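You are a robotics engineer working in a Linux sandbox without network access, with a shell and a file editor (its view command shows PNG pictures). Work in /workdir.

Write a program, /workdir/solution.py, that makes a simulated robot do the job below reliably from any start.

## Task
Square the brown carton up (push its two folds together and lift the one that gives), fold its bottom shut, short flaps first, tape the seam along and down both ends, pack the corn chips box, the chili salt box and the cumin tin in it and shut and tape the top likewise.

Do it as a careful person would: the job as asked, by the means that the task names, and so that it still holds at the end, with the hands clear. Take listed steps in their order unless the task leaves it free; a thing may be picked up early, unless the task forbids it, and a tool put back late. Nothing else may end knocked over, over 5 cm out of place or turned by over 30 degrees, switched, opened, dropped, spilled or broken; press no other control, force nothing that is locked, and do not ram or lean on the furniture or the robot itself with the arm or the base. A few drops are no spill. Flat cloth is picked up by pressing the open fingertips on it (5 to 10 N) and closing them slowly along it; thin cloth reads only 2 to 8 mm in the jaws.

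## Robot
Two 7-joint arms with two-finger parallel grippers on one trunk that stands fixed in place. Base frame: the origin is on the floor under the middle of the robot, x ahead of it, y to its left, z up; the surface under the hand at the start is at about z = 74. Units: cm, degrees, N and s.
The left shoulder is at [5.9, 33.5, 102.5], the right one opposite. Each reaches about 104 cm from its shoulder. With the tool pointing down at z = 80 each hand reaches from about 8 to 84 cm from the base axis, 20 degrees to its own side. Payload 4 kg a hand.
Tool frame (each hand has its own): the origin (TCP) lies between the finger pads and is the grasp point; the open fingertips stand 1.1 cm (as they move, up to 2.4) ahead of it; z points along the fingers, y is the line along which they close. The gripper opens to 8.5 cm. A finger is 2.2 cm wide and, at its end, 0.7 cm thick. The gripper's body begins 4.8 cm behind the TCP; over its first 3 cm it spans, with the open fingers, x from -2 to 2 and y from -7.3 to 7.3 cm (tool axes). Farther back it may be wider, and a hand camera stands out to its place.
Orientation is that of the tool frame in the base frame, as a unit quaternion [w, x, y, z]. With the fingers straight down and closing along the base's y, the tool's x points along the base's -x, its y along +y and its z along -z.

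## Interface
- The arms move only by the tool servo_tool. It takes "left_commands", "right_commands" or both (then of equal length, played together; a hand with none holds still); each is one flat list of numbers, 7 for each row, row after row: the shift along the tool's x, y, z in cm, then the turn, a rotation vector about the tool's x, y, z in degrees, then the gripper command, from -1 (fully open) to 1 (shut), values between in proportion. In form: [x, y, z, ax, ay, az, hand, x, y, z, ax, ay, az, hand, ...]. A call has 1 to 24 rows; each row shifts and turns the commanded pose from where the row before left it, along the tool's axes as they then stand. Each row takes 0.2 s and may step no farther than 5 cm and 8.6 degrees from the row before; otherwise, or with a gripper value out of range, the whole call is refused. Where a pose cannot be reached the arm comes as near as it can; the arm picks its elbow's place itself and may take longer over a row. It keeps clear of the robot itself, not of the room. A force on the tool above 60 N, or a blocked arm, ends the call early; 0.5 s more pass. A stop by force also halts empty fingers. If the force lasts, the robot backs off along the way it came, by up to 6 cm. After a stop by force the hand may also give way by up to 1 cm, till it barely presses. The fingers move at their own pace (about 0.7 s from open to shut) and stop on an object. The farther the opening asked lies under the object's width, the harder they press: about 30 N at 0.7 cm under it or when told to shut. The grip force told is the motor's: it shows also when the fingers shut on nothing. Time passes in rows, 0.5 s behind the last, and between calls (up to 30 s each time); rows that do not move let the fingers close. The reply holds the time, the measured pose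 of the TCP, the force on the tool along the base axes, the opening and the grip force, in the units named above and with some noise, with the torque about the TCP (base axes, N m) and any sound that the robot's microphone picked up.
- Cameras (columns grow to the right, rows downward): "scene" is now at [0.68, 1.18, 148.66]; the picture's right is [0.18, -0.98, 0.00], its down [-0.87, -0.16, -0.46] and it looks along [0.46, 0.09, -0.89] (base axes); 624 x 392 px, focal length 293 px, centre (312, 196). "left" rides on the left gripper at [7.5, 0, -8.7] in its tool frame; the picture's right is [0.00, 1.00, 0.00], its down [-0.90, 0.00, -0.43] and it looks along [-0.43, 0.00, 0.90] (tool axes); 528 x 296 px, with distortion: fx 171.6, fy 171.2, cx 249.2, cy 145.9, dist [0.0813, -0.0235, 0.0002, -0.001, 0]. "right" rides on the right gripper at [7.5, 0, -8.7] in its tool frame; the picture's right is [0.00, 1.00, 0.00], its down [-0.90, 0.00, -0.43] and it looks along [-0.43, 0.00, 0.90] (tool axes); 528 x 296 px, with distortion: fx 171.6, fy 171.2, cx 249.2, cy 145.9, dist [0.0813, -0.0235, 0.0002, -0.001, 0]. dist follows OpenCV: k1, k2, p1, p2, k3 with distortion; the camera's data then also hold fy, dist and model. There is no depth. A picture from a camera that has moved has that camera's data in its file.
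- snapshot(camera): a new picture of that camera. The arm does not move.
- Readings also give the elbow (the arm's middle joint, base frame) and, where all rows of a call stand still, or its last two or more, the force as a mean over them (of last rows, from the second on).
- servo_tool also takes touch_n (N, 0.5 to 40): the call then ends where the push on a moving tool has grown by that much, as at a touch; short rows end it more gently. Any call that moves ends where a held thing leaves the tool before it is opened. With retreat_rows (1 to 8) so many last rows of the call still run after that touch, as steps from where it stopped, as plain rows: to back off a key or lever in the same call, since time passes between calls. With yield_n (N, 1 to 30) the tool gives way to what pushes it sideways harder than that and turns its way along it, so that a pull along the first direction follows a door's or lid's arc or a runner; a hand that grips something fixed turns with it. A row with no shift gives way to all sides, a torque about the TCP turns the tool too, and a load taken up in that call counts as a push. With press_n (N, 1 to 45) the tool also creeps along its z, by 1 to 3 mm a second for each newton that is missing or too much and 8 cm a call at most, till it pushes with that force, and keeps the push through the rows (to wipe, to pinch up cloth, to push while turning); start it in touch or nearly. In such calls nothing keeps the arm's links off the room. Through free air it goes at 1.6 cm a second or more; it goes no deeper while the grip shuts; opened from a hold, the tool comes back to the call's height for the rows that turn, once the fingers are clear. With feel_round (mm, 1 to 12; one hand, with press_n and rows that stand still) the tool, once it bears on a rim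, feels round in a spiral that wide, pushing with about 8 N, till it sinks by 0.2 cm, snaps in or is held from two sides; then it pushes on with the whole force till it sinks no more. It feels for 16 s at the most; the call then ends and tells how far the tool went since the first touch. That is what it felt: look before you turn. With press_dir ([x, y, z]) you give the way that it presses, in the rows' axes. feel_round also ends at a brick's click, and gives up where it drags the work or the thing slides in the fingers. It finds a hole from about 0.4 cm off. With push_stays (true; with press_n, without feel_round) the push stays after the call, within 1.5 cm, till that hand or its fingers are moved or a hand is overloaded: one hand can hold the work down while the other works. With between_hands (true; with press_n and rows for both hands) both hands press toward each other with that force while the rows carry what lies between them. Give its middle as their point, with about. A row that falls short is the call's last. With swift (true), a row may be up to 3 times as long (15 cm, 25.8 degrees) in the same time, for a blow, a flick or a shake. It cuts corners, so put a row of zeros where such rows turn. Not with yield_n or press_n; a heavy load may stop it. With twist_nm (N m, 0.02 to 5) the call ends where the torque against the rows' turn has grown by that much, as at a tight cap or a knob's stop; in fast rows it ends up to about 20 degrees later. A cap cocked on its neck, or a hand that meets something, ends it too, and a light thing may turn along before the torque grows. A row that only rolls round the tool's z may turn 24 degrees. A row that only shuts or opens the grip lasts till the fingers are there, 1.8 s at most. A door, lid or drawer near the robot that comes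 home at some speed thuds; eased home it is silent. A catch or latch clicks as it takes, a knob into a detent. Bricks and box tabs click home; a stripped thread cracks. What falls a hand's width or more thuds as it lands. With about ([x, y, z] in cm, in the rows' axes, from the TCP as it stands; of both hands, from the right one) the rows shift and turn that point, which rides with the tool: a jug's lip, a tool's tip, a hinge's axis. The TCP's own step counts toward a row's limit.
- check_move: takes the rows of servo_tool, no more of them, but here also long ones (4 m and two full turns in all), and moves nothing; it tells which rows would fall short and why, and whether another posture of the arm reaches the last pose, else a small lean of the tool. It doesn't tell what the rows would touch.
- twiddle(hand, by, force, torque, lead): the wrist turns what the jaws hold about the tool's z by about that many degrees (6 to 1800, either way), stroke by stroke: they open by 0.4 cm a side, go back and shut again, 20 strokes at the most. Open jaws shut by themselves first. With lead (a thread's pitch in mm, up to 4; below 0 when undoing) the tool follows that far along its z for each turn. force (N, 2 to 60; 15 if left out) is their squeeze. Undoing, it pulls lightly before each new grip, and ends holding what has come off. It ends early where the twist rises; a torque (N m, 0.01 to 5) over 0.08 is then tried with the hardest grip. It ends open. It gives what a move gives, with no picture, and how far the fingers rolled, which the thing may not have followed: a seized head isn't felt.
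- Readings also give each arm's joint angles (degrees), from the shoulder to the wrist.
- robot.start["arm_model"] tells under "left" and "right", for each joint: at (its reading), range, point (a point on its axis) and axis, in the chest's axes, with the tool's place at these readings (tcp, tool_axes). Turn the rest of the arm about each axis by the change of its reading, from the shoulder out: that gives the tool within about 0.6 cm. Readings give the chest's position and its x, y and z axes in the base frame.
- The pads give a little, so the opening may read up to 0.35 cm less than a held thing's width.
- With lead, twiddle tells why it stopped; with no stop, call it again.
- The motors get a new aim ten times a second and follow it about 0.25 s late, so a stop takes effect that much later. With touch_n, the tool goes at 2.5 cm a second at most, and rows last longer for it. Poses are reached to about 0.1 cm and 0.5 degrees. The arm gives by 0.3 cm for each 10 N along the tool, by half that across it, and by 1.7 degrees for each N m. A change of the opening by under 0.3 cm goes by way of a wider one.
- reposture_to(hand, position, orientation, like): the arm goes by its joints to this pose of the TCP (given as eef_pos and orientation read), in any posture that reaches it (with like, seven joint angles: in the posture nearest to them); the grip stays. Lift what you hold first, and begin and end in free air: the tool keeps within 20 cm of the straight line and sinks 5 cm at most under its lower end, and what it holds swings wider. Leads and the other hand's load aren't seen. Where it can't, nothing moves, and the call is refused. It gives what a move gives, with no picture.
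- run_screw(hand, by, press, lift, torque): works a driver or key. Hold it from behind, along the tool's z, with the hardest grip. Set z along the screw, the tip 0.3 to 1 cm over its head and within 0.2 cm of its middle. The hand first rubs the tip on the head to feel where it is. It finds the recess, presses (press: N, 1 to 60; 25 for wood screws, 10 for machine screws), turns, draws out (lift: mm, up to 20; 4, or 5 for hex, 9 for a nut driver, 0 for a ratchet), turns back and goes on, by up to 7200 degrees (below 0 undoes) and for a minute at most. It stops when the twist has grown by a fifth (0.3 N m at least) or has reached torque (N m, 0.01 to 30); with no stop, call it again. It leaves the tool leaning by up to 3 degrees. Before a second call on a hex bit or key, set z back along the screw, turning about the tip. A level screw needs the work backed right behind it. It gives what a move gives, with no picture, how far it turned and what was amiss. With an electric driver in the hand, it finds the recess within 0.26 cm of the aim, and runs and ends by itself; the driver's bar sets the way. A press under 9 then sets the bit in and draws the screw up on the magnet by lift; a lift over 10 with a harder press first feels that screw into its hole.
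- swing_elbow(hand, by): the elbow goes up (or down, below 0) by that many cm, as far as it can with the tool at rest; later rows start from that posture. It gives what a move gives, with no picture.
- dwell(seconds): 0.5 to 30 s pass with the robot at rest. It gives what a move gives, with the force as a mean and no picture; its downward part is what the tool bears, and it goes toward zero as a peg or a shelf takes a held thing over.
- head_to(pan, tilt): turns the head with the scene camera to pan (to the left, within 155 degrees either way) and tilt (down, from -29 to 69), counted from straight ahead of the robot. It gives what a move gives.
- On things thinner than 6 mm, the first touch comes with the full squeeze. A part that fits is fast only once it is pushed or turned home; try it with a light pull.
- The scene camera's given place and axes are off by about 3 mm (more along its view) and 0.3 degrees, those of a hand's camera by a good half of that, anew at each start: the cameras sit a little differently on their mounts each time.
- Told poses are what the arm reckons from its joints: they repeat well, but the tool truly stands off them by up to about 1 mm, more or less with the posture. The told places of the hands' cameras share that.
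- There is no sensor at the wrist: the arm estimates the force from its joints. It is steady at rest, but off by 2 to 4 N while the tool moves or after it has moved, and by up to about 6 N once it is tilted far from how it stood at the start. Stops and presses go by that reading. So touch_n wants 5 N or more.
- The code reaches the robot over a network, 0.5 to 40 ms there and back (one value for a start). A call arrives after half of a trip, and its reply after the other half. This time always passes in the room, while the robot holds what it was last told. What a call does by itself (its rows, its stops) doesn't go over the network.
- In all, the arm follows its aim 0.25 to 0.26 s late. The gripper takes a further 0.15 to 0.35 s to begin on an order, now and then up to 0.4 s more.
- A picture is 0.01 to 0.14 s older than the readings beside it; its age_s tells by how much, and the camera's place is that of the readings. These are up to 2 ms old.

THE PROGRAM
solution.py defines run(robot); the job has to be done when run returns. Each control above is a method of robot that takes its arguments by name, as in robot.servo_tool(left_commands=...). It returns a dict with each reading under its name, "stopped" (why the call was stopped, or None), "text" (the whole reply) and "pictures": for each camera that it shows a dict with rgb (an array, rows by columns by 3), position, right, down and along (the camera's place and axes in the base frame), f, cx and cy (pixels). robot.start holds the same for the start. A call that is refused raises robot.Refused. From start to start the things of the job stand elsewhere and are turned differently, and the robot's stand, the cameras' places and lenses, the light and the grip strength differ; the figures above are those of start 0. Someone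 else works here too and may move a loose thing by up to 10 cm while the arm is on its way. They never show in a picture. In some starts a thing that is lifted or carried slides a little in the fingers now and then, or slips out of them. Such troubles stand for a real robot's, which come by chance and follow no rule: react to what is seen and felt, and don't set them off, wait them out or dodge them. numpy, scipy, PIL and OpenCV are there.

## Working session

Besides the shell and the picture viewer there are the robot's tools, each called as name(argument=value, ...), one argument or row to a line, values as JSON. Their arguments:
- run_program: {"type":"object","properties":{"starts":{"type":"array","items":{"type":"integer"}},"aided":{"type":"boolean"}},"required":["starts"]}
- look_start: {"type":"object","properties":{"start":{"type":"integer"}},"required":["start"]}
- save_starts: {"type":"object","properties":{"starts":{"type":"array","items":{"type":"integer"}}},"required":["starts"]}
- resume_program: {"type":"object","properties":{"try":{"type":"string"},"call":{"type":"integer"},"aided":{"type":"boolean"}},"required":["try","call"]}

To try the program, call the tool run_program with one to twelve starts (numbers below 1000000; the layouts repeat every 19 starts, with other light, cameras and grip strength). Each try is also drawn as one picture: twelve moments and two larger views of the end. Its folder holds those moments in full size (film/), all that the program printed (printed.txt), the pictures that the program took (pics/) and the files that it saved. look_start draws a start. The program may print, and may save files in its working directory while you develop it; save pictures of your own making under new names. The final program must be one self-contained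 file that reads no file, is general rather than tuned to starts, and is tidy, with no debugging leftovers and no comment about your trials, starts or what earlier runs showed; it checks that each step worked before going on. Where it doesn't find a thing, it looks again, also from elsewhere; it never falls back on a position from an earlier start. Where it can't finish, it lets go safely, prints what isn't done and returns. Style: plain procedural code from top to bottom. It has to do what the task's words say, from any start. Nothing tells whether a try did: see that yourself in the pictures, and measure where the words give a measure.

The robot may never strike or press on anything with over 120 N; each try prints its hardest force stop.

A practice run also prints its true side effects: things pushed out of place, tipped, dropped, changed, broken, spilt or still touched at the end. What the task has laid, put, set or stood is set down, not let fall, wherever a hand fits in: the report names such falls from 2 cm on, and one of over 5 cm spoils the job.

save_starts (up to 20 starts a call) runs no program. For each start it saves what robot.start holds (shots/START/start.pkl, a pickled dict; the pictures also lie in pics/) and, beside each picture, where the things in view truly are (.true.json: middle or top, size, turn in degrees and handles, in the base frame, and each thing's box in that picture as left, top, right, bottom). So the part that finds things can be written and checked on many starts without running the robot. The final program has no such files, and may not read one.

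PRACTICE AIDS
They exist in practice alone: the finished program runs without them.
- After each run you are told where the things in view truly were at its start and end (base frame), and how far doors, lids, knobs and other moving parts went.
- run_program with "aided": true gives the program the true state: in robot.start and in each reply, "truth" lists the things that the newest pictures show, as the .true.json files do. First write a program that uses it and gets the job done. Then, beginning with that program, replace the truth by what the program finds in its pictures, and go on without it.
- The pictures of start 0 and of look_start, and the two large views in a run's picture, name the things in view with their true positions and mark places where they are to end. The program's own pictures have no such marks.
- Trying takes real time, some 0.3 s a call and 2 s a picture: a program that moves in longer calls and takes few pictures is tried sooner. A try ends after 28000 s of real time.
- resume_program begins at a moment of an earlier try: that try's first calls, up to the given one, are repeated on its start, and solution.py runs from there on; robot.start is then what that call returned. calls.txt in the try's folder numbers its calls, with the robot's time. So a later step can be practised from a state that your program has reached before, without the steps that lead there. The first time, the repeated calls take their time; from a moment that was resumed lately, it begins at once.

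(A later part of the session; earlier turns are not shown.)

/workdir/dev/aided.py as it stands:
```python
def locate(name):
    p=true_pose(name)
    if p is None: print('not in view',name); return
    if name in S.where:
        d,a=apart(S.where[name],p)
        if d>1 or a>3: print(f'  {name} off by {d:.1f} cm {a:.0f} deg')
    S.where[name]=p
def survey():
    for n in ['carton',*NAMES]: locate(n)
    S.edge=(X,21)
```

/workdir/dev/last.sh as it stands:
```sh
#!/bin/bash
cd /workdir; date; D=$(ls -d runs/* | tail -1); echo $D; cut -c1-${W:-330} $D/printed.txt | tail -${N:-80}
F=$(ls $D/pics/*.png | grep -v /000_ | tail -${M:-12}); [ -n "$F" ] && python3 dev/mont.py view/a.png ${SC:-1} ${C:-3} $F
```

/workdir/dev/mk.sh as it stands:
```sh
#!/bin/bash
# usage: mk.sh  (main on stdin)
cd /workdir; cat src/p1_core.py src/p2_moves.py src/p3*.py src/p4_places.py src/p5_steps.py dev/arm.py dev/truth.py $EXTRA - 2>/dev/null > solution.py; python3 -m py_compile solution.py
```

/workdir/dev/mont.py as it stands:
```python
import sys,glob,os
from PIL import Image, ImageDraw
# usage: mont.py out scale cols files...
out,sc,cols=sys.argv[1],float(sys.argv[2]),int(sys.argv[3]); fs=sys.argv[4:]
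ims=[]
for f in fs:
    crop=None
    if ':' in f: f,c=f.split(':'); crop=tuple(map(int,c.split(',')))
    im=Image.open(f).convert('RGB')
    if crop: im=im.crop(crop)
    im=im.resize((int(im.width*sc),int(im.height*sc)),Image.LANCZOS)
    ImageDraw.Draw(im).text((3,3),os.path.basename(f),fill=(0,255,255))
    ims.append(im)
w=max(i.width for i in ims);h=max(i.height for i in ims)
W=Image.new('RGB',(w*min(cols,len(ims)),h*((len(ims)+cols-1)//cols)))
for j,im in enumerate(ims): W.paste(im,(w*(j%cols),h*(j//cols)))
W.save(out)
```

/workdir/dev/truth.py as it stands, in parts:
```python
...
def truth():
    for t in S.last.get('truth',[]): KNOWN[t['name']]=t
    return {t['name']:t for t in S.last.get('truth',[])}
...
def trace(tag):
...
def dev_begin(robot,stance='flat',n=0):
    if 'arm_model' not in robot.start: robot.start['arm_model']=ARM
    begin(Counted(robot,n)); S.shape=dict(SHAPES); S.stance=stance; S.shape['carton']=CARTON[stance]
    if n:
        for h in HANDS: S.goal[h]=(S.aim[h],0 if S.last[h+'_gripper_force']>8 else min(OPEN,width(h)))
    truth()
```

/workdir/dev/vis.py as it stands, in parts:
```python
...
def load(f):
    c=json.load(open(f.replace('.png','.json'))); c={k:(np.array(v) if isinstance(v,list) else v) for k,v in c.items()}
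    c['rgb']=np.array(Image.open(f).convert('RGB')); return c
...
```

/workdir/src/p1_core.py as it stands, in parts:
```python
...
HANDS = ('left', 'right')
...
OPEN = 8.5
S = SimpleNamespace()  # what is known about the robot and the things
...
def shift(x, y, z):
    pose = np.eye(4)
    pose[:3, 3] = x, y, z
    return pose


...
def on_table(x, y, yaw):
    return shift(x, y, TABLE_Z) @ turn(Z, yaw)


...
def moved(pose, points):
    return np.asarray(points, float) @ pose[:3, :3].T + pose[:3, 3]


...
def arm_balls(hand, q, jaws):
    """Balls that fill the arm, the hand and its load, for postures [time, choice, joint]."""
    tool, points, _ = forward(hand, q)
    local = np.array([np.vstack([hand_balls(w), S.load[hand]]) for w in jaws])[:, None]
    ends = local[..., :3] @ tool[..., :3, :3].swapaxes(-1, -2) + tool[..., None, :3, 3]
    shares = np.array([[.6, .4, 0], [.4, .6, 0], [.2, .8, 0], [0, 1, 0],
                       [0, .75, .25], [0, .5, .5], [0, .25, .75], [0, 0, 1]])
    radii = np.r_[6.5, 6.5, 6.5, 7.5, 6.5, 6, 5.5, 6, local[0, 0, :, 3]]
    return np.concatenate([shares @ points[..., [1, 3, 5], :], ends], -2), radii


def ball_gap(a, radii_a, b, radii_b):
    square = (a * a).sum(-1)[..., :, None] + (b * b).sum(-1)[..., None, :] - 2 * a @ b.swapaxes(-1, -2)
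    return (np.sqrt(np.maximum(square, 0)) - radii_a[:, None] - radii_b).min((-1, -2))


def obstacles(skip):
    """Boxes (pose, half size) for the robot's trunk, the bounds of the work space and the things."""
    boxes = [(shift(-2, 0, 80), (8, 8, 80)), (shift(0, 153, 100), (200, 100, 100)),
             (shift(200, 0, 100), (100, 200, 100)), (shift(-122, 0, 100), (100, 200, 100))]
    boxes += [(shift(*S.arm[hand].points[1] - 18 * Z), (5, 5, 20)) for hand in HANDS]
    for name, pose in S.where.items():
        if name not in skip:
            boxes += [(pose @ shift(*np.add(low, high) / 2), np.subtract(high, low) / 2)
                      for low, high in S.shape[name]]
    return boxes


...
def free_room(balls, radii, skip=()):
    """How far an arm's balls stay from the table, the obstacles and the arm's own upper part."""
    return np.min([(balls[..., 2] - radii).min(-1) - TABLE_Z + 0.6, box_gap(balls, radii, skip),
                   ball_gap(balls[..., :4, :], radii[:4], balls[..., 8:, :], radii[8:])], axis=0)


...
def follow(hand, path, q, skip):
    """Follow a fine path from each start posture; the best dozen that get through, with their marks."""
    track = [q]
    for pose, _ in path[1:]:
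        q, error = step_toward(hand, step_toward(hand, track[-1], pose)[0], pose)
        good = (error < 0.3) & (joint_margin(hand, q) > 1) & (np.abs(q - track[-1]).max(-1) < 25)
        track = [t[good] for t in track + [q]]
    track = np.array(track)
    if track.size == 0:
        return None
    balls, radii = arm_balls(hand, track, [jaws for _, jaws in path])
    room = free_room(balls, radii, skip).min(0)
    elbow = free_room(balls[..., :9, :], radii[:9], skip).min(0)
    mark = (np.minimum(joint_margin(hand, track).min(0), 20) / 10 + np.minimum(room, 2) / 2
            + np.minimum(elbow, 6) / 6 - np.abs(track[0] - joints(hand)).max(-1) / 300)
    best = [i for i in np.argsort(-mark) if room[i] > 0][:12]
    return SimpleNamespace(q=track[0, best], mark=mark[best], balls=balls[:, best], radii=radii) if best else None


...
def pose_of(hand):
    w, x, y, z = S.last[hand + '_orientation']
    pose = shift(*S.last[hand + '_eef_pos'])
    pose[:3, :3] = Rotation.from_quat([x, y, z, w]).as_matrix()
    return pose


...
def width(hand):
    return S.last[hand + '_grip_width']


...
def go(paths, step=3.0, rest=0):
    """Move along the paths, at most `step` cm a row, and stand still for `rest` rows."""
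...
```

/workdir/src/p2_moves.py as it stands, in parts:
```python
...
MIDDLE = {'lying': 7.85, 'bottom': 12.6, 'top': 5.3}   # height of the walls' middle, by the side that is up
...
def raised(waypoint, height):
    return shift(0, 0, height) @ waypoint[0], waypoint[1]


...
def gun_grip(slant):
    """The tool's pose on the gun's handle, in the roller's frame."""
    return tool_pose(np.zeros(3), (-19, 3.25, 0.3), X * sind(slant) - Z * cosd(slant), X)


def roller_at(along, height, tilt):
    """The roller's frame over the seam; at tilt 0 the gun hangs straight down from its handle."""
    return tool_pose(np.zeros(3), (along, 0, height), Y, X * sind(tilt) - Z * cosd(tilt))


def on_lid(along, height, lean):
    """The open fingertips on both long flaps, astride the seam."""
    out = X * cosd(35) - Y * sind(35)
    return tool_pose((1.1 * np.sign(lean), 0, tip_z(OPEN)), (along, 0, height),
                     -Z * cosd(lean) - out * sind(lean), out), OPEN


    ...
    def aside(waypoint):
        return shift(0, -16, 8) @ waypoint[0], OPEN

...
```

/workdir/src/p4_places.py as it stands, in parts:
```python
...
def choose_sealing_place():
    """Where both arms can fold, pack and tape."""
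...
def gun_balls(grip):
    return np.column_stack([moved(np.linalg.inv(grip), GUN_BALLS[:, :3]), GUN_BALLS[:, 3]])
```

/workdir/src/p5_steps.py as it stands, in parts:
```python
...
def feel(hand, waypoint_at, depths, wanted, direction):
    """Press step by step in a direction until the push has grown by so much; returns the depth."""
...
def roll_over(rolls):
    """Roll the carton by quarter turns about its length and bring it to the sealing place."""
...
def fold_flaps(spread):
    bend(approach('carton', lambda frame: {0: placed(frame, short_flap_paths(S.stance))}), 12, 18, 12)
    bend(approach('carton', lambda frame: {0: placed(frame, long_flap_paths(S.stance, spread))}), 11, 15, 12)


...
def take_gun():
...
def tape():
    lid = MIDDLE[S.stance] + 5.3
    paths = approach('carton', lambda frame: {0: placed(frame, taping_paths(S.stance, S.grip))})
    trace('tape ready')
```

run_program(
  starts=[0],
  aided=true,
)

```text
start 0: the program crashed; ended at 138 s after 39 calls; force stops 0; side effects: none; picture: runs/035_start0/film.png
truly, at the start (base frame, cm): brown carton middle [39.3, -9.0, 74.2], turned -102.0 degrees; corn chips box middle [27.6, 12.2, 76.0], turned -76.0 degrees; brown carton inside top [35.0, -8.1, 81.8], turned -102.0 degrees; chili salt box middle [40.7, 17.2, 75.8], turned 5.0 degrees; cumin tin middle [50.2, 10.6, 75.9], turned -141.0 degrees; brown carton back top flap middle [44.9, -25.5, 75.1], turned to 0.0 degrees (shut 90.0, open 0.0); brown carton back wall middle [36.2, -23.7, 75.1], turned to 178.0 degrees (shut 90.0, open 0.0); brown carton front top flap middle [48.0, -10.9, 74.2], turned to 0.0 degrees (shut 90.0, open 0.0); brown carton left top flap middle [48.4, -7.4, 74.8], turned to 0.0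 degrees (shut 90.0, open 0.0); brown carton left wall middle [40.1, -5.6, 74.8], turned to 2.0 degrees (shut 90.0, open 0.0); brown carton back bottom flap middle [27.5, -21.8, 75.1], turned to 0.0 degrees (shut 90.0, open 0.0); brown carton front bottom flap middle [30.7, -7.2, 74.2], turned to 0.0 degrees (shut 90.0, open 0.0); red tape gun middle [47.4, -52.3, 76.9], turned 25.0 degrees; carton leaflet middle [75.8, -6.7, 87.3], turned -99.0 degrees; brown carton left bottom flap middle [31.8, -3.8, 74.8], turned to 0.0 degrees (shut 90.0, open 0.0)
truly, at the end (base frame, cm): brown carton middle [37.0, -20.1, 74.2], turned -102.0 degrees; corn chips box middle [27.6, 12.2, 76.0], turned -76.0 degrees; chili salt box middle [40.7, 17.2, 75.8], turned 5.0 degrees; cumin tin middle [50.2, 10.6, 75.9], turned -141.0 degrees; brown carton right wall middle [34.6, -31.1, 81.9], turned to 89.3 degrees (shut 90.0, open 0.0); brown carton back wall middle [36.9, -20.3, 89.5], turned to 90.7 degrees (shut 90.0, open 0.0); brown carton right bottom flap middle [26.3, -29.4, 81.8], turned to 0.0 degrees (shut 90.0, open 0.0); brown carton right top flap middle [42.9, -32.9, 81.8], turned to 0.0 degrees (shut 90.0, open 0.0); brown carton back bottom flap middle [28.3, -18.4, 89.5], turned to 0.0 degrees (shut 90.0, open 0.0); brown carton back top flap middle [45.6, -22.1, 89.5], turned to 0.0 degrees (shut 90.0, open 0.0); brown carton front bottom flap middle [28.3, -18.3, 74.2], turned to 0.3 degrees (shut 90.0, open 0.0); brown carton front top flap middle [45.7, -22.0, 74.2], turned to 0.0 degrees (shut 90.0, open 0.0); brown carton left wall middle [39.3, -9.3, 81.9], turned to 89.3 degrees (shut 90.0, open 0.0); brown carton left bottom flap middle [31.0, -7.5, 81.9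], turned to -0.0 degrees (shut 90.0, open 0.0); brown carton left top flap middle [47.6, -11.0, 81.9], turned to -0.0 degrees (shut 90.0, open 0.0); red tape gun middle [47.4, -52.3, 76.9], turned 25.0 degrees
truly, parts that move: brown carton back top flap turns from 90 (shut) to 0 (open) degrees: 0 at the start, 0 to 0 on the way, 0 at the end; brown carton back wall turns from 90 (shut) to 0 (open) degrees: 178 at the start, 47.1 to 178 on the way, 90.7 at the end; brown carton front top flap turns from 90 (shut) to 0 (open) degrees: 0 at the start, 0 to 0.1 on the way, 0 at the end; brown carton left top flap turns from 90 (shut) to 0 (open) degrees: 0 at the start, 0 to 0 on the way, -0 at the end; brown carton left wall turns from 90 (shut) to 0 (open) degrees: 2 at the start, 2 to 132.9 on the way, 89.3 at the end; brown carton back bottom flap turns from 90 (shut) to 0 (open) degrees: 0 at the start, 0 to 0 on the way, 0 at the end; brown carton front bottom flap turns from 90 (shut) to 0 (open) degrees: 0 at the start, 0 to 0.3 on the way, 0.3 at the end; brown carton left bottom flap turns from 90 (shut) to 0 (open) degrees: 0 at the start, 0 to 0 on the way, -0 at the end
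squeezed #11 t25 [39.4 -9.3 74.2] y-102 t0 wK174 wL6 [ 4 30  6] [ -2 -24   3] 
lifted #12 t28 [39.4 -9.0 74.2] y-102 t0 wK151 wL29 [ 0 10  2] [  0 -12   2] 
up #14 t34 [36.5 -22.8 74.8] y-102 t3 wK77 wL103 [-2  1 -1] [ 2 -1  1] 
hooked #16 t38 [36.6 -22.2 74.2] y-102 t0 wK79 wL101 [-1  0  0] [2 0 2] 
over #17 t42 [37.0 -20.2 74.2] y-102 t0 wK47 wL133 [-2  0  0] [ 1 -1  1] 
  carton off by 1.1 cm 0 deg
square #20 t69 [37.0 -20.1 74.2] y-102 t0 wK91 wL89 [-1  0  0] [ 1  0 -2] 
Traceback (most recent call last):
  File "solution.py", line 1001, in run
    roll_over([('lying','bottom',-90)])
    ~~~~~~~~~^^^^^^^^^^^^^^^^^^^^^^^^^^
  File "solution.py", line 882, in roll_over
    carry(lambda frame: rolling_options(frame, before, after, angle), after)
    ~~~~~^^^^^^^^^^^^^^^^^^^^^^^^^^^^^^^^^^^^^^^^^^^^^^^^^^^^^^^^^^^^^^^^^^^
  File "solution.py", line 855, in carry
    paths = approach('carton', options)
  File "solution.py", line 765, in approach
    take_up(chosen)
    ~~~~~~~^^^^^^^^
  File "solution.py", line 438, in take_up
    raise Failed('the arms find no way to their places')
<run_path>.Failed: the arms find no way to their places
```

```bash
cd /workdir; python3 - <<'EOF'
s=open('src/p1_core.py').read()
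a=s.index('    shares = np.array([[.6'); b=s.index('def ball_gap')
s=s[:a]+'''    shares = np.array([[1, 0, 0], [1, 0, 0], [.7, .3, 0], [.45, .55, 0], [.22, .78, 0], [0, 1, 0],
                       [0, .75, .25], [0, .5, .5], [0, .25, .75], [0, 0, 1]])
    links = shares @ points[..., [1, 3, 5], :]
    links[..., 0, 2] -= 13
    return np.concatenate([links, ends], -2), np.r_[6.5, 7, 6.5, 6.5, 6.5, 7.5, 6.5, 6, 5.5, 6, local[0, 0, :, 3]]


'''+s[b:]
s=s.replace("    boxes += [(shift(*S.arm[hand].points[1] - 18 * Z), (5, 5, 20)) for hand in HANDS]\n","")
s=s.replace("balls[..., :4, :], radii[:4], balls[..., 8:, :], radii[8:]","balls[..., :6, :], radii[:6], balls[..., 10:, :], radii[10:]").replace("balls[..., :9, :], radii[:9]","balls[..., :11, :], radii[:11]")
open('src/p1_core.py','w').write(s)
EOF
cat >> dev/truth.py <<'EOF'
def guarded(f):
    import pickle,traceback
    try: f()
    except Exception:
        print(traceback.format_exc()[-700:]); trace('FAILED')
        pickle.dump({k:v for k,v in vars(S).items() if k!='robot'},open('state.pkl','wb'))
EOF
cat >> dev/off.py <<'EOF'
def restore(run=None):
    f=sorted(glob.glob(f'runs/{run or ""}*/**/state.pkl',recursive=True))[-1]; print(f); vars(S).update(pickle.load(open(f,'rb')))
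EOF
EXTRA=dev/aided.py dev/mk.sh <<'EOF'
def run(robot):
    dev_begin(robot,'lying',20); survey()
    S.where['leaflet']=on_table(75.8,-6.7,-99)
    def job():
        S.sealing=choose_sealing_place()
        roll_over([('lying','bottom',-90)])
        fold_flaps(0)
        take_gun()
        tape()
    guarded(job)
EOF
```

```text
(no output)
```

resume_program(
  try="035_start0",
  call=20,
  aided=true,
)

```text
start 0: the program ran to its end; ended at 292 s after 98 calls; force stops 0; side effects: tape gun is still touched; picture: runs/036_start0/film.png
truly, at the start (base frame, cm): brown carton middle [39.3, -9.0, 74.2], turned -102.0 degrees; corn chips box middle [27.6, 12.2, 76.0], turned -76.0 degrees; brown carton inside top [35.0, -8.1, 81.8], turned -102.0 degrees; chili salt box middle [40.7, 17.2, 75.8], turned 5.0 degrees; cumin tin middle [50.2, 10.6, 75.9], turned -141.0 degrees; brown carton back top flap middle [44.9, -25.5, 75.1], turned to 0.0 degrees (shut 90.0, open 0.0); brown carton back wall middle [36.2, -23.7, 75.1], turned to 178.0 degrees (shut 90.0, open 0.0); brown carton front top flap middle [48.0, -10.9, 74.2], turned to 0.0 degrees (shut 90.0, open 0.0); brown carton left top flap middle [48.4, -7.4, 74.8], turned to 0.0 degrees (shut 90.0, open 0.0); brown carton left wall middle [40.1, -5.6, 74.8], turned to 2.0 degrees (shut 90.0, open 0.0); brown carton back bottom flap middle [27.5, -21.8, 75.1], turned to 0.0 degrees (shut 90.0, open 0.0); brown carton front bottom flap middle [30.7, -7.2, 74.2], turned to 0.0 degrees (shut 90.0, open 0.0); red tape gun middle [47.4, -52.3, 76.9], turned 25.0 degrees; carton leaflet middle [75.8, -6.7, 87.3], turned -99.0 degrees; brown carton left bottom flap middle [31.8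, -3.8, 74.8], turned to 0.0 degrees (shut 90.0, open 0.0)
truly, at the end (base frame, cm): brown carton middle [31.4, -9.5, 86.6], turned -130.0 degrees; corn chips box middle [27.6, 12.2, 76.0], turned -76.0 degrees; brown carton inside top [37.3, -14.4, 91.1], turned -130.0 degrees; chili salt box middle [40.7, 17.2, 75.8], turned 5.0 degrees; cumin tin middle [50.2, 10.6, 75.9], turned -141.0 degrees; red tape gun middle [49.5, -1.0, 110.5], turned 53.0 degrees; brown carton back bottom flap middle [40.8, -17.4, 94.0], turned to 53.2 degrees (shut 90.0, open 0.0); brown carton front bottom flap middle [33.8, -11.4, 94.0], turned to 53.3 degrees (shut 90.0, open 0.0); brown carton right bottom flap middle [32.5, -20.0, 91.1], turned to 93.9 degrees (shut 90.0, open 0.0); brown carton right wall middle [30.1, -23.0, 86.6], turned to 90.0 degrees (shut 90.0, open 0.0); brown carton left bottom flap middle [42.0, -8.8, 91.3], turned to 90.9 degrees (shut 90.0, open 0.0); brown carton back wall middle [43.2, -19.3, 86.6], turned to 90.0 degrees (shut 90.0, open 0.0); brown carton left wall middle [44.5, -5.8, 86.6], turned to 90.0 degrees (shut 90.0, open 0.0); brown carton right top flap middle [30.1, -22.9, 78.2], turned to 0.0 degrees (shut 90.0, open 0.0); brown carton back top flap middle [43.2, -19.3, 77.8], turned to 0.4 degrees (shut 90.0, open 0.0); brown carton front top flap middle [31.5, -9.5, 77.8], turned to 1.3 degrees (shut 90.0, open 0.0)
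truly, parts that move: brown carton back top flap turns from 90 (shut) to 0 (open) degrees: 0 at the start, -0.2 to 0.5 on the way, 0.4 at the end; brown carton back wall turns from 90 (shut) to 0 (open) degrees: 178 at the start, 47.1 to 178 on the way, 90 at the end; brown carton front top flap turns from 90 (shut) to 0 (open) degrees: 0 at the start, 0 to 1.4 on the way, 1.3 at the end; brown carton left top flap turns from 90 (shut) to 0 (open) degrees: 0 at the start, 0 to 0 on the way, -0 at the end; brown carton left wall turns from 90 (shut) to 0 (open) degrees: 2 at the start, 2 to 132.9 on the way, 90 at the end; brown carton back bottom flap turns from 90 (shut) to 0 (open) degrees: 0 at the start, 0 to 90.4 on the way, 53.2 at the end; brown carton front bottom flap turns from 90 (shut) to 0 (open) degrees: 0 at the start, 0 to 90.4 on the way, 53.3 at the end; brown carton left bottom flap turns from 90 (shut) to 0 (open) degrees: 0 at the start, 0 to 150 on the way, 90.9 at the end
18.5 86.6] y-102 t90 wK90 wL90 [-1  1 -3] [ 2  1 -4] 
squeezed #53 t153 [29.6 -18.4 86.6] y-103 t90 bL3 wK89 wL91 [ 1 11  2] [ -1 -10  -1] 
carried #54 t156 [32.1 -10.0 87.7] y-131 t90 bL2 wK90 wL90 [ 4  7 -2] [-4 -5 -1] 
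slid #57 t161 [32.1 -10.1 86.6] y-130 t90 bL1 wK90 wL90 [1 0 0] [ 1  1 -3] 
bend 2 #63 t170 [32.1 -10.1 86.6] y-130 t90 bL1 wK90 wL90 [-1  0  0] [ 2  1 -1] 
bend 3 #64 t170 [32.1 -10.0 86.8] y-131 t90 bL13 wK90 wL90 [ 2  4 -1] [ 0 -2  0] 
bend 4 #65 t171 [32.0 -9.9 86.9] y-131 t91 bL30 wK89 wL91 [3 3 0] [-3 -4 -1] 
bend 5 #66 t173 [32.2 -10.0 86.6] y-131 t90 bL46 wK89 wL91 [2 3 1] [-2 -2  1] 
bend 6 #67 t174 [32.2 -9.9 86.6] y-131 t90 bL61 tF1 wK89 wL91 [2 2 2] [ 0 -3  2] 
bend 7 #68 t174 [32.2 -9.9 86.6] y-131 t90 bL76 tF1 wK89 wL91 [1 1 1] [-2 -2  2] 
bend 8 #69 t175 [32.2 -9.9 86.6] y-131 t90 bL91 wK89 wL91 [1 2 4] [ 0 -1  2] 
bend 9 #70 t176 [32.2 -9.9 86.6] y-131 t90 bL105 wK89 wL91 [0 2 2] [ 2 -1  2] 
bend 10 #71 t177 [32.2 -9.9 86.6] y-131 t90 bL119 tF1 wK89 wL91 [-1  0  2] [ 2 -1  2] 
bend 11 #72 t178 [32.2 -9.9 86.6] y-131 t90 bL133 tF1 wK89 wL91 [-1 -1  2] [2 2 3] 
bend 12 #73 t179 [32.2 -9.9 86.6] y-131 t90 bL150 tF1 wK89 wL91 [-1 -2  2] [5 3 2] 
bent #76 t202 [32.1 -9.9 86.6] y-130 t90 bL91 tF1 wK90 wL90 [1 0 0] [ 2 -1 -2] 
bend 2 #90 t230 [32.1 -9.9 86.6] y-130 t90 bL91 tF1 wK90 wL90 [-1 -1 -1] [ 0  0 -3] 
bend 3 #91 t231 [32.0 -10.1 86.7] y-130 t90 bF9 bK9 bL91 tF1 wK90 wL90 [-4  4 -1] [ 4 -2 -4] 
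bend 4 #92 t232 [31.9 -10.0 87.0] y-130 t90 bF21 bK19 bL91 tF1 wK90 wL90 [-7  4 -1] [ 6 -4 -2] 
bend 5 #93 t233 [31.6 -9.8 86.6] y-130 t90 bF33 bK26 bL91 tF1 wK89 wL91 [-6  3  0] [ 6 -4 -1] 
bend 6 #94 t234 [31.4 -9.5 86.6] y-130 t90 bF45 bK35 bL91 tF1 wK90 wL90 [-5  3  2] [ 5 -5  0] 
bend 7 #95 t235 [31.4 -9.5 86.6] y-130 t90 bF55 bK46 bL91 tF1 wK89 wL91 [-5  3  3] [ 6 -4  3] 
bend 8 #96 t237 [31.3 -9.5 86.6] y-130 t90 bF65 bK58 bL91 tF1 wK89 wL91 [-3  2  2] [ 2 -3  2] 
bend 9 #97 t238 [31.3 -9.5 86.6] y-130 t90 bF73 bK68 bL91 tF1 wK89 wL91 [-3  0  5] [ 4 -2  3] 
bend 10 #98 t239 [31.3 -9.5 86.6] y-130 t90 bF82 bK78 bL91 tF1 wK89 wL91 [-1  0  6] [ 2 -1  6] 
bend 11 #99 t239 [31.4 -9.5 86.6] y-130 t90 bF90 bK90 bL91 tF1 wK89 wL91 [-1  1  6] [ 0 -2  8] 
bent #103 t259 [31.4 -9.5 86.6] y-130 t90 bF53 bK53 bL91 tF1 wK90 wL90 [ 1 -1  0] [ 1  1 -2] 
gun #111 t278 [31.4 -9.5 86.6] y-130 t90 bF53 bK53 bL91 tF1 wK90 wL90 [ 1 -1 -1] [ 2 -2 -6] 
tape ready #118 t292 [31.4 -9.5 86.6] y-130 t90 bF53 bK53 bL91 tF1 wK90 wL90 [1 0 0] [ 0  1 -5]
```

```bash
cd /workdir; cat >> dev/truth.py <<'EOF'
def holding_gun():
    S.grip=gun_grip(44); S.load['right']=gun_balls(S.grip); S.where.pop('tape gun',None)
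def gun_err():
    t=truth().get('red tape gun')
    if t:
        G=pose_of('right')@np.linalg.inv(S.grip); print('   gun centre in its believed frame',moved(np.linalg.inv(G),t['centre'])-(-14.15,5.05,0),'w',width('right'))
def snap(c): return S.robot.snapshot(camera=c)['pictures'][c]
SHOWN=('left','front','back')
EOF
EXTRA=dev/aided.py dev/mk.sh <<'EOF'
def run(robot):
    dev_begin(robot,'bottom',118); survey(); holding_gun()
    def job():
        F=S.where['carton']; lid=MIDDLE[S.stance]+5.3; m=F[:3,0]
        def hold(s,z,lean): p,j=on_lid(s,lid+z,lean); return F@p,j
        def gun(s,z,t): return F@roller_at(s,lid+z,t)@S.grip,0
        gun_err()
        go({'left':[hold(6,1.5,15)]},1); trace('left')
        d=feel('left',lambda d:hold(6,-d,15),np.arange(-1.5,1.6,.5)[[0,3,4,5,6]],14,-Z)
        go({'right':[gun(-14.5,2,-12),gun(-14,-5,-12)]},1.5)
        s=feel('right',lambda s:gun(s,-5,-12),np.arange(-13.4,-11,.25),3.5,m); gun_err(); snap('scene')
        for z in(-3,-1,0,.7,1.4):
            go({'right':[gun(s,z,-12)]},.4,2); trace(f'up {z}')
        go({'right':[gun(-10.6,1.5,-12)]},.4); gun_err()
        z=-feel('right',lambda d:gun(-10.6,-d,-12),np.arange(-1.5,.1,.25),6,-Z)
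        go({'right':[gun(-5,z,-12)]},.5,2); trace('top'); gun_err()
        a=hold(6,0,15); k=hold(-6,0,-10); aside=lambda w:(F@shift(0,-16,8)@np.linalg.inv(F)@w[0],OPEN)
        go({'left':[raised(a,4)]},.7); go({'left':[aside(a),aside(k)]}); trace('left off')
        for s,t in((-1,-20),(3,-29),(8,-38)):
            go({'right':[gun(s,z,t)]},.5,2); trace(f'top {s}'); gun_err()
        snap('left'); snap('scene')
        go({'left':[raised(k,4),raised(k,1)]},2)
        d=feel('left',lambda d:hold(-6,-d,-10),[-.5,0,.3,.6,.9,1.2],14,-Z)
    guarded(job)
EOF
```

```text
(no output)
```

resume_program(
  try="036_start0",
  call=118,
  aided=true,
)

```text
start 0: the program ran to its end; ended at 302 s after 6 calls; force stops 0; side effects: carton back bottom is still touched; carton front bottom is still touched; tape gun is still touched; picture: runs/037_start0/film.png
truly, at the start (base frame, cm): brown carton middle [39.3, -9.0, 74.2], turned -102.0 degrees; corn chips box middle [27.6, 12.2, 76.0], turned -76.0 degrees; brown carton inside top [35.0, -8.1, 81.8], turned -102.0 degrees; chili salt box middle [40.7, 17.2, 75.8], turned 5.0 degrees; cumin tin middle [50.2, 10.6, 75.9], turned -141.0 degrees; brown carton back top flap middle [44.9, -25.5, 75.1], turned to 0.0 degrees (shut 90.0, open 0.0); brown carton back wall middle [36.2, -23.7, 75.1], turned to 178.0 degrees (shut 90.0, open 0.0); brown carton front top flap middle [48.0, -10.9, 74.2], turned to 0.0 degrees (shut 90.0, open 0.0); brown carton left top flap middle [48.4, -7.4, 74.8], turned to 0.0 degrees (shut 90.0, open 0.0); brown carton left wall middle [40.1, -5.6, 74.8], turned to 2.0 degrees (shut 90.0, open 0.0); brown carton back bottom flap middle [27.5, -21.8, 75.1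], turned to 0.0 degrees (shut 90.0, open 0.0); brown carton front bottom flap middle [30.7, -7.2, 74.2], turned to 0.0 degrees (shut 90.0, open 0.0); red tape gun middle [47.4, -52.3, 76.9], turned 25.0 degrees; carton leaflet middle [75.8, -6.7, 87.3], turned -99.0 degrees; brown carton left bottom flap middle [31.8, -3.8, 74.8], turned to 0.0 degrees (shut 90.0, open 0.0)
truly, at the end (base frame, cm): brown carton middle [31.5, -9.5, 86.6], turned -130.0 degrees; corn chips box middle [27.6, 12.2, 76.0], turned -76.0 degrees; brown carton inside top [37.4, -14.5, 91.1], turned -130.0 degrees; chili salt box middle [40.7, 17.2, 75.8], turned 5.0 degrees; cumin tin middle [50.2, 10.6, 75.9], turned -141.0 degrees; brown carton right bottom flap middle [32.6, -20.1, 91.1], turned to 93.9 degrees (shut 90.0, open 0.0); brown carton back bottom flap middle [40.4, -16.9, 91.7], turned to 90.4 degrees (shut 90.0, open 0.0); brown carton front bottom flap middle [34.4, -12.0, 91.7], turned to 90.4 degrees (shut 90.0, open 0.0); red tape gun middle [49.5, -1.1, 110.6], turned 53.0 degrees; brown carton right wall middle [30.2, -23.0, 86.6], turned to 90.1 degrees (shut 90.0, open 0.0); brown carton back wall middle [43.3, -19.4, 86.6], turned to 89.9 degrees (shut 90.0, open 0.0); brown carton left bottom flap middle [42.1, -8.8, 91.3], turned to 90.9 degrees (shut 90.0, open 0.0); brown carton right top flap middle [30.2, -23.0, 78.1], turned to 0.0 degrees (shut 90.0, open 0.0); brown carton back top flap middle [43.2, -19.3, 77.8], turned to 1.3 degrees (shut 90.0, open 0.0); brown carton left wall middle [44.6, -5.9, 86.6], turned to 90.1 degrees (shut 90.0, open 0.0); brown carton front top flap middle [31.5, -9.6, 77.8], turned to 0.6 degrees (shut 90.0, open 0.0)
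truly, parts that move: brown carton back top flap turns from 90 (shut) to 0 (open) degrees: 0 at the start, -0.2 to 1.3 on the way, 1.3 at the end; brown carton back wall turns from 90 (shut) to 0 (open) degrees: 178 at the start, 89.1 to 178 on the way, 89.9 at the end; brown carton front top flap turns from 90 (shut) to 0 (open) degrees: 0 at the start, 0 to 0.6 on the way, 0.6 at the end; brown carton left top flap turns from 90 (shut) to 0 (open) degrees: 0 at the start, 0 to 0 on the way, -0 at the end; brown carton left wall turns from 90 (shut) to 0 (open) degrees: 2 at the start, 2 to 90.9 on the way, 90.1 at the end; brown carton back bottom flap turns from 90 (shut) to 0 (open) degrees: 0 at the start, 0 to 90.4 on the way, 90.4 at the end; brown carton front bottom flap turns from 90 (shut) to 0 (open) degrees: 0 at the start, 0 to 90.4 on the way, 90.4 at the end; brown carton left bottom flap turns from 90 (shut) to 0 (open) degrees: 0 at the start, 0 to 150 on the way, 90.9 at the end
not in view leaflet
   gun centre in its believed frame [ 0.2 -0.1 -0.1] w 2.2
left #119 t294 [31.4 -9.5 86.6] y-130 t90 bF65 bK64 bL91 wK90 wL90 [ 1 -2  5] [ 1  0 -4] 
feel 0.00 #121 t298 [31.4 -9.5 86.6] y-130 t90 bF80 bK79 bL91 tK1 wK90 wL90 [ 2 -1  7] [ 1  1 -4] 
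feel 0.50 #122 t299 [31.4 -9.5 86.6] y-130 t90 bF86 bK84 bL91 tK1 wK90 wL90 [1 0 9] [ 1  1 -3] 
feel 1.00 #123 t301 [31.4 -9.5 86.6] y-130 t90 bF90 bK88 bL91 wK90 wL90 [ 2  0 11] [ 1  1 -4] 
feel 1.50 #124 t302 [31.5 -9.5 86.6] y-130 t90 bF90 bK90 bL91 tK1 wK90 wL90 [ 1  2 18] [ 1  1 -4] 
Traceback (most recent call last):
  File "solution.py", line 989, in guarded
    try: f()
         ~^^
  File "solution.py", line 1019, in job
    d=feel('left',lambda d:hold(6,-d,15),np.arange(-1.5,1.6,.5)[[0,3,4,5,6]],14,-Z)
  File "solution.py", line 791, in feel
    raise Failed(f'the {hand} hand does not meet what it should')
<run_path>.Failed: the left hand does not meet what it should

FAILED #124 t302 [31.5 -9.5 86.6] y-130 t90 bF90 bK90 bL91 tK1 wK90 wL90 [ 1  2 18] [ 1  1 -4]
```

```bash
cd /workdir; W=170 N=60 M=4 C=2 dev/last.sh | head -32
```

```text
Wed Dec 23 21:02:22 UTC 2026
runs/037_start0
not in view leaflet
   gun centre in its believed frame [ 0.2 -0.1 -0.1] w 2.2
left #119 t294 [31.4 -9.5 86.6] y-130 t90 bF65 bK64 bL91 wK90 wL90 [ 1 -2  5] [ 1  0 -4] 
feel 0.00 #121 t298 [31.4 -9.5 86.6] y-130 t90 bF80 bK79 bL91 tK1 wK90 wL90 [ 2 -1  7] [ 1  1 -4] 
feel 0.50 #122 t299 [31.4 -9.5 86.6] y-130 t90 bF86 bK84 bL91 tK1 wK90 wL90 [1 0 9] [ 1  1 -3] 
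feel 1.00 #123 t301 [31.4 -9.5 86.6] y-130 t90 bF90 bK88 bL91 wK90 wL90 [ 2  0 11] [ 1  1 -4] 
feel 1.50 #124 t302 [31.5 -9.5 86.6] y-130 t90 bF90 bK90 bL91 tK1 wK90 wL90 [ 1  2 18] [ 1  1 -4] 
Traceback (most recent call last):
  File "solution.py", line 989, in guarded
    try: f()
         ~^^
  File "solution.py", line 1019, in job
    d=feel('left',lambda d:hold(6,-d,15),np.arange(-1.5,1.6,.5)[[0,3,4,5,6]],14,-Z)
  File "solution.py", line 791, in feel
    raise Failed(f'the {hand} hand does not meet what it should')
<run_path>.Failed: the left hand does not meet what it should

FAILED #124 t302 [31.5 -9.5 86.6] y-130 t90 bF90 bK90 bL91 tK1 wK90 wL90 [ 1  2 18] [ 1  1 -4] ls: cannot access 'runs/037_start0/pics/*.png': No such file or directory
```

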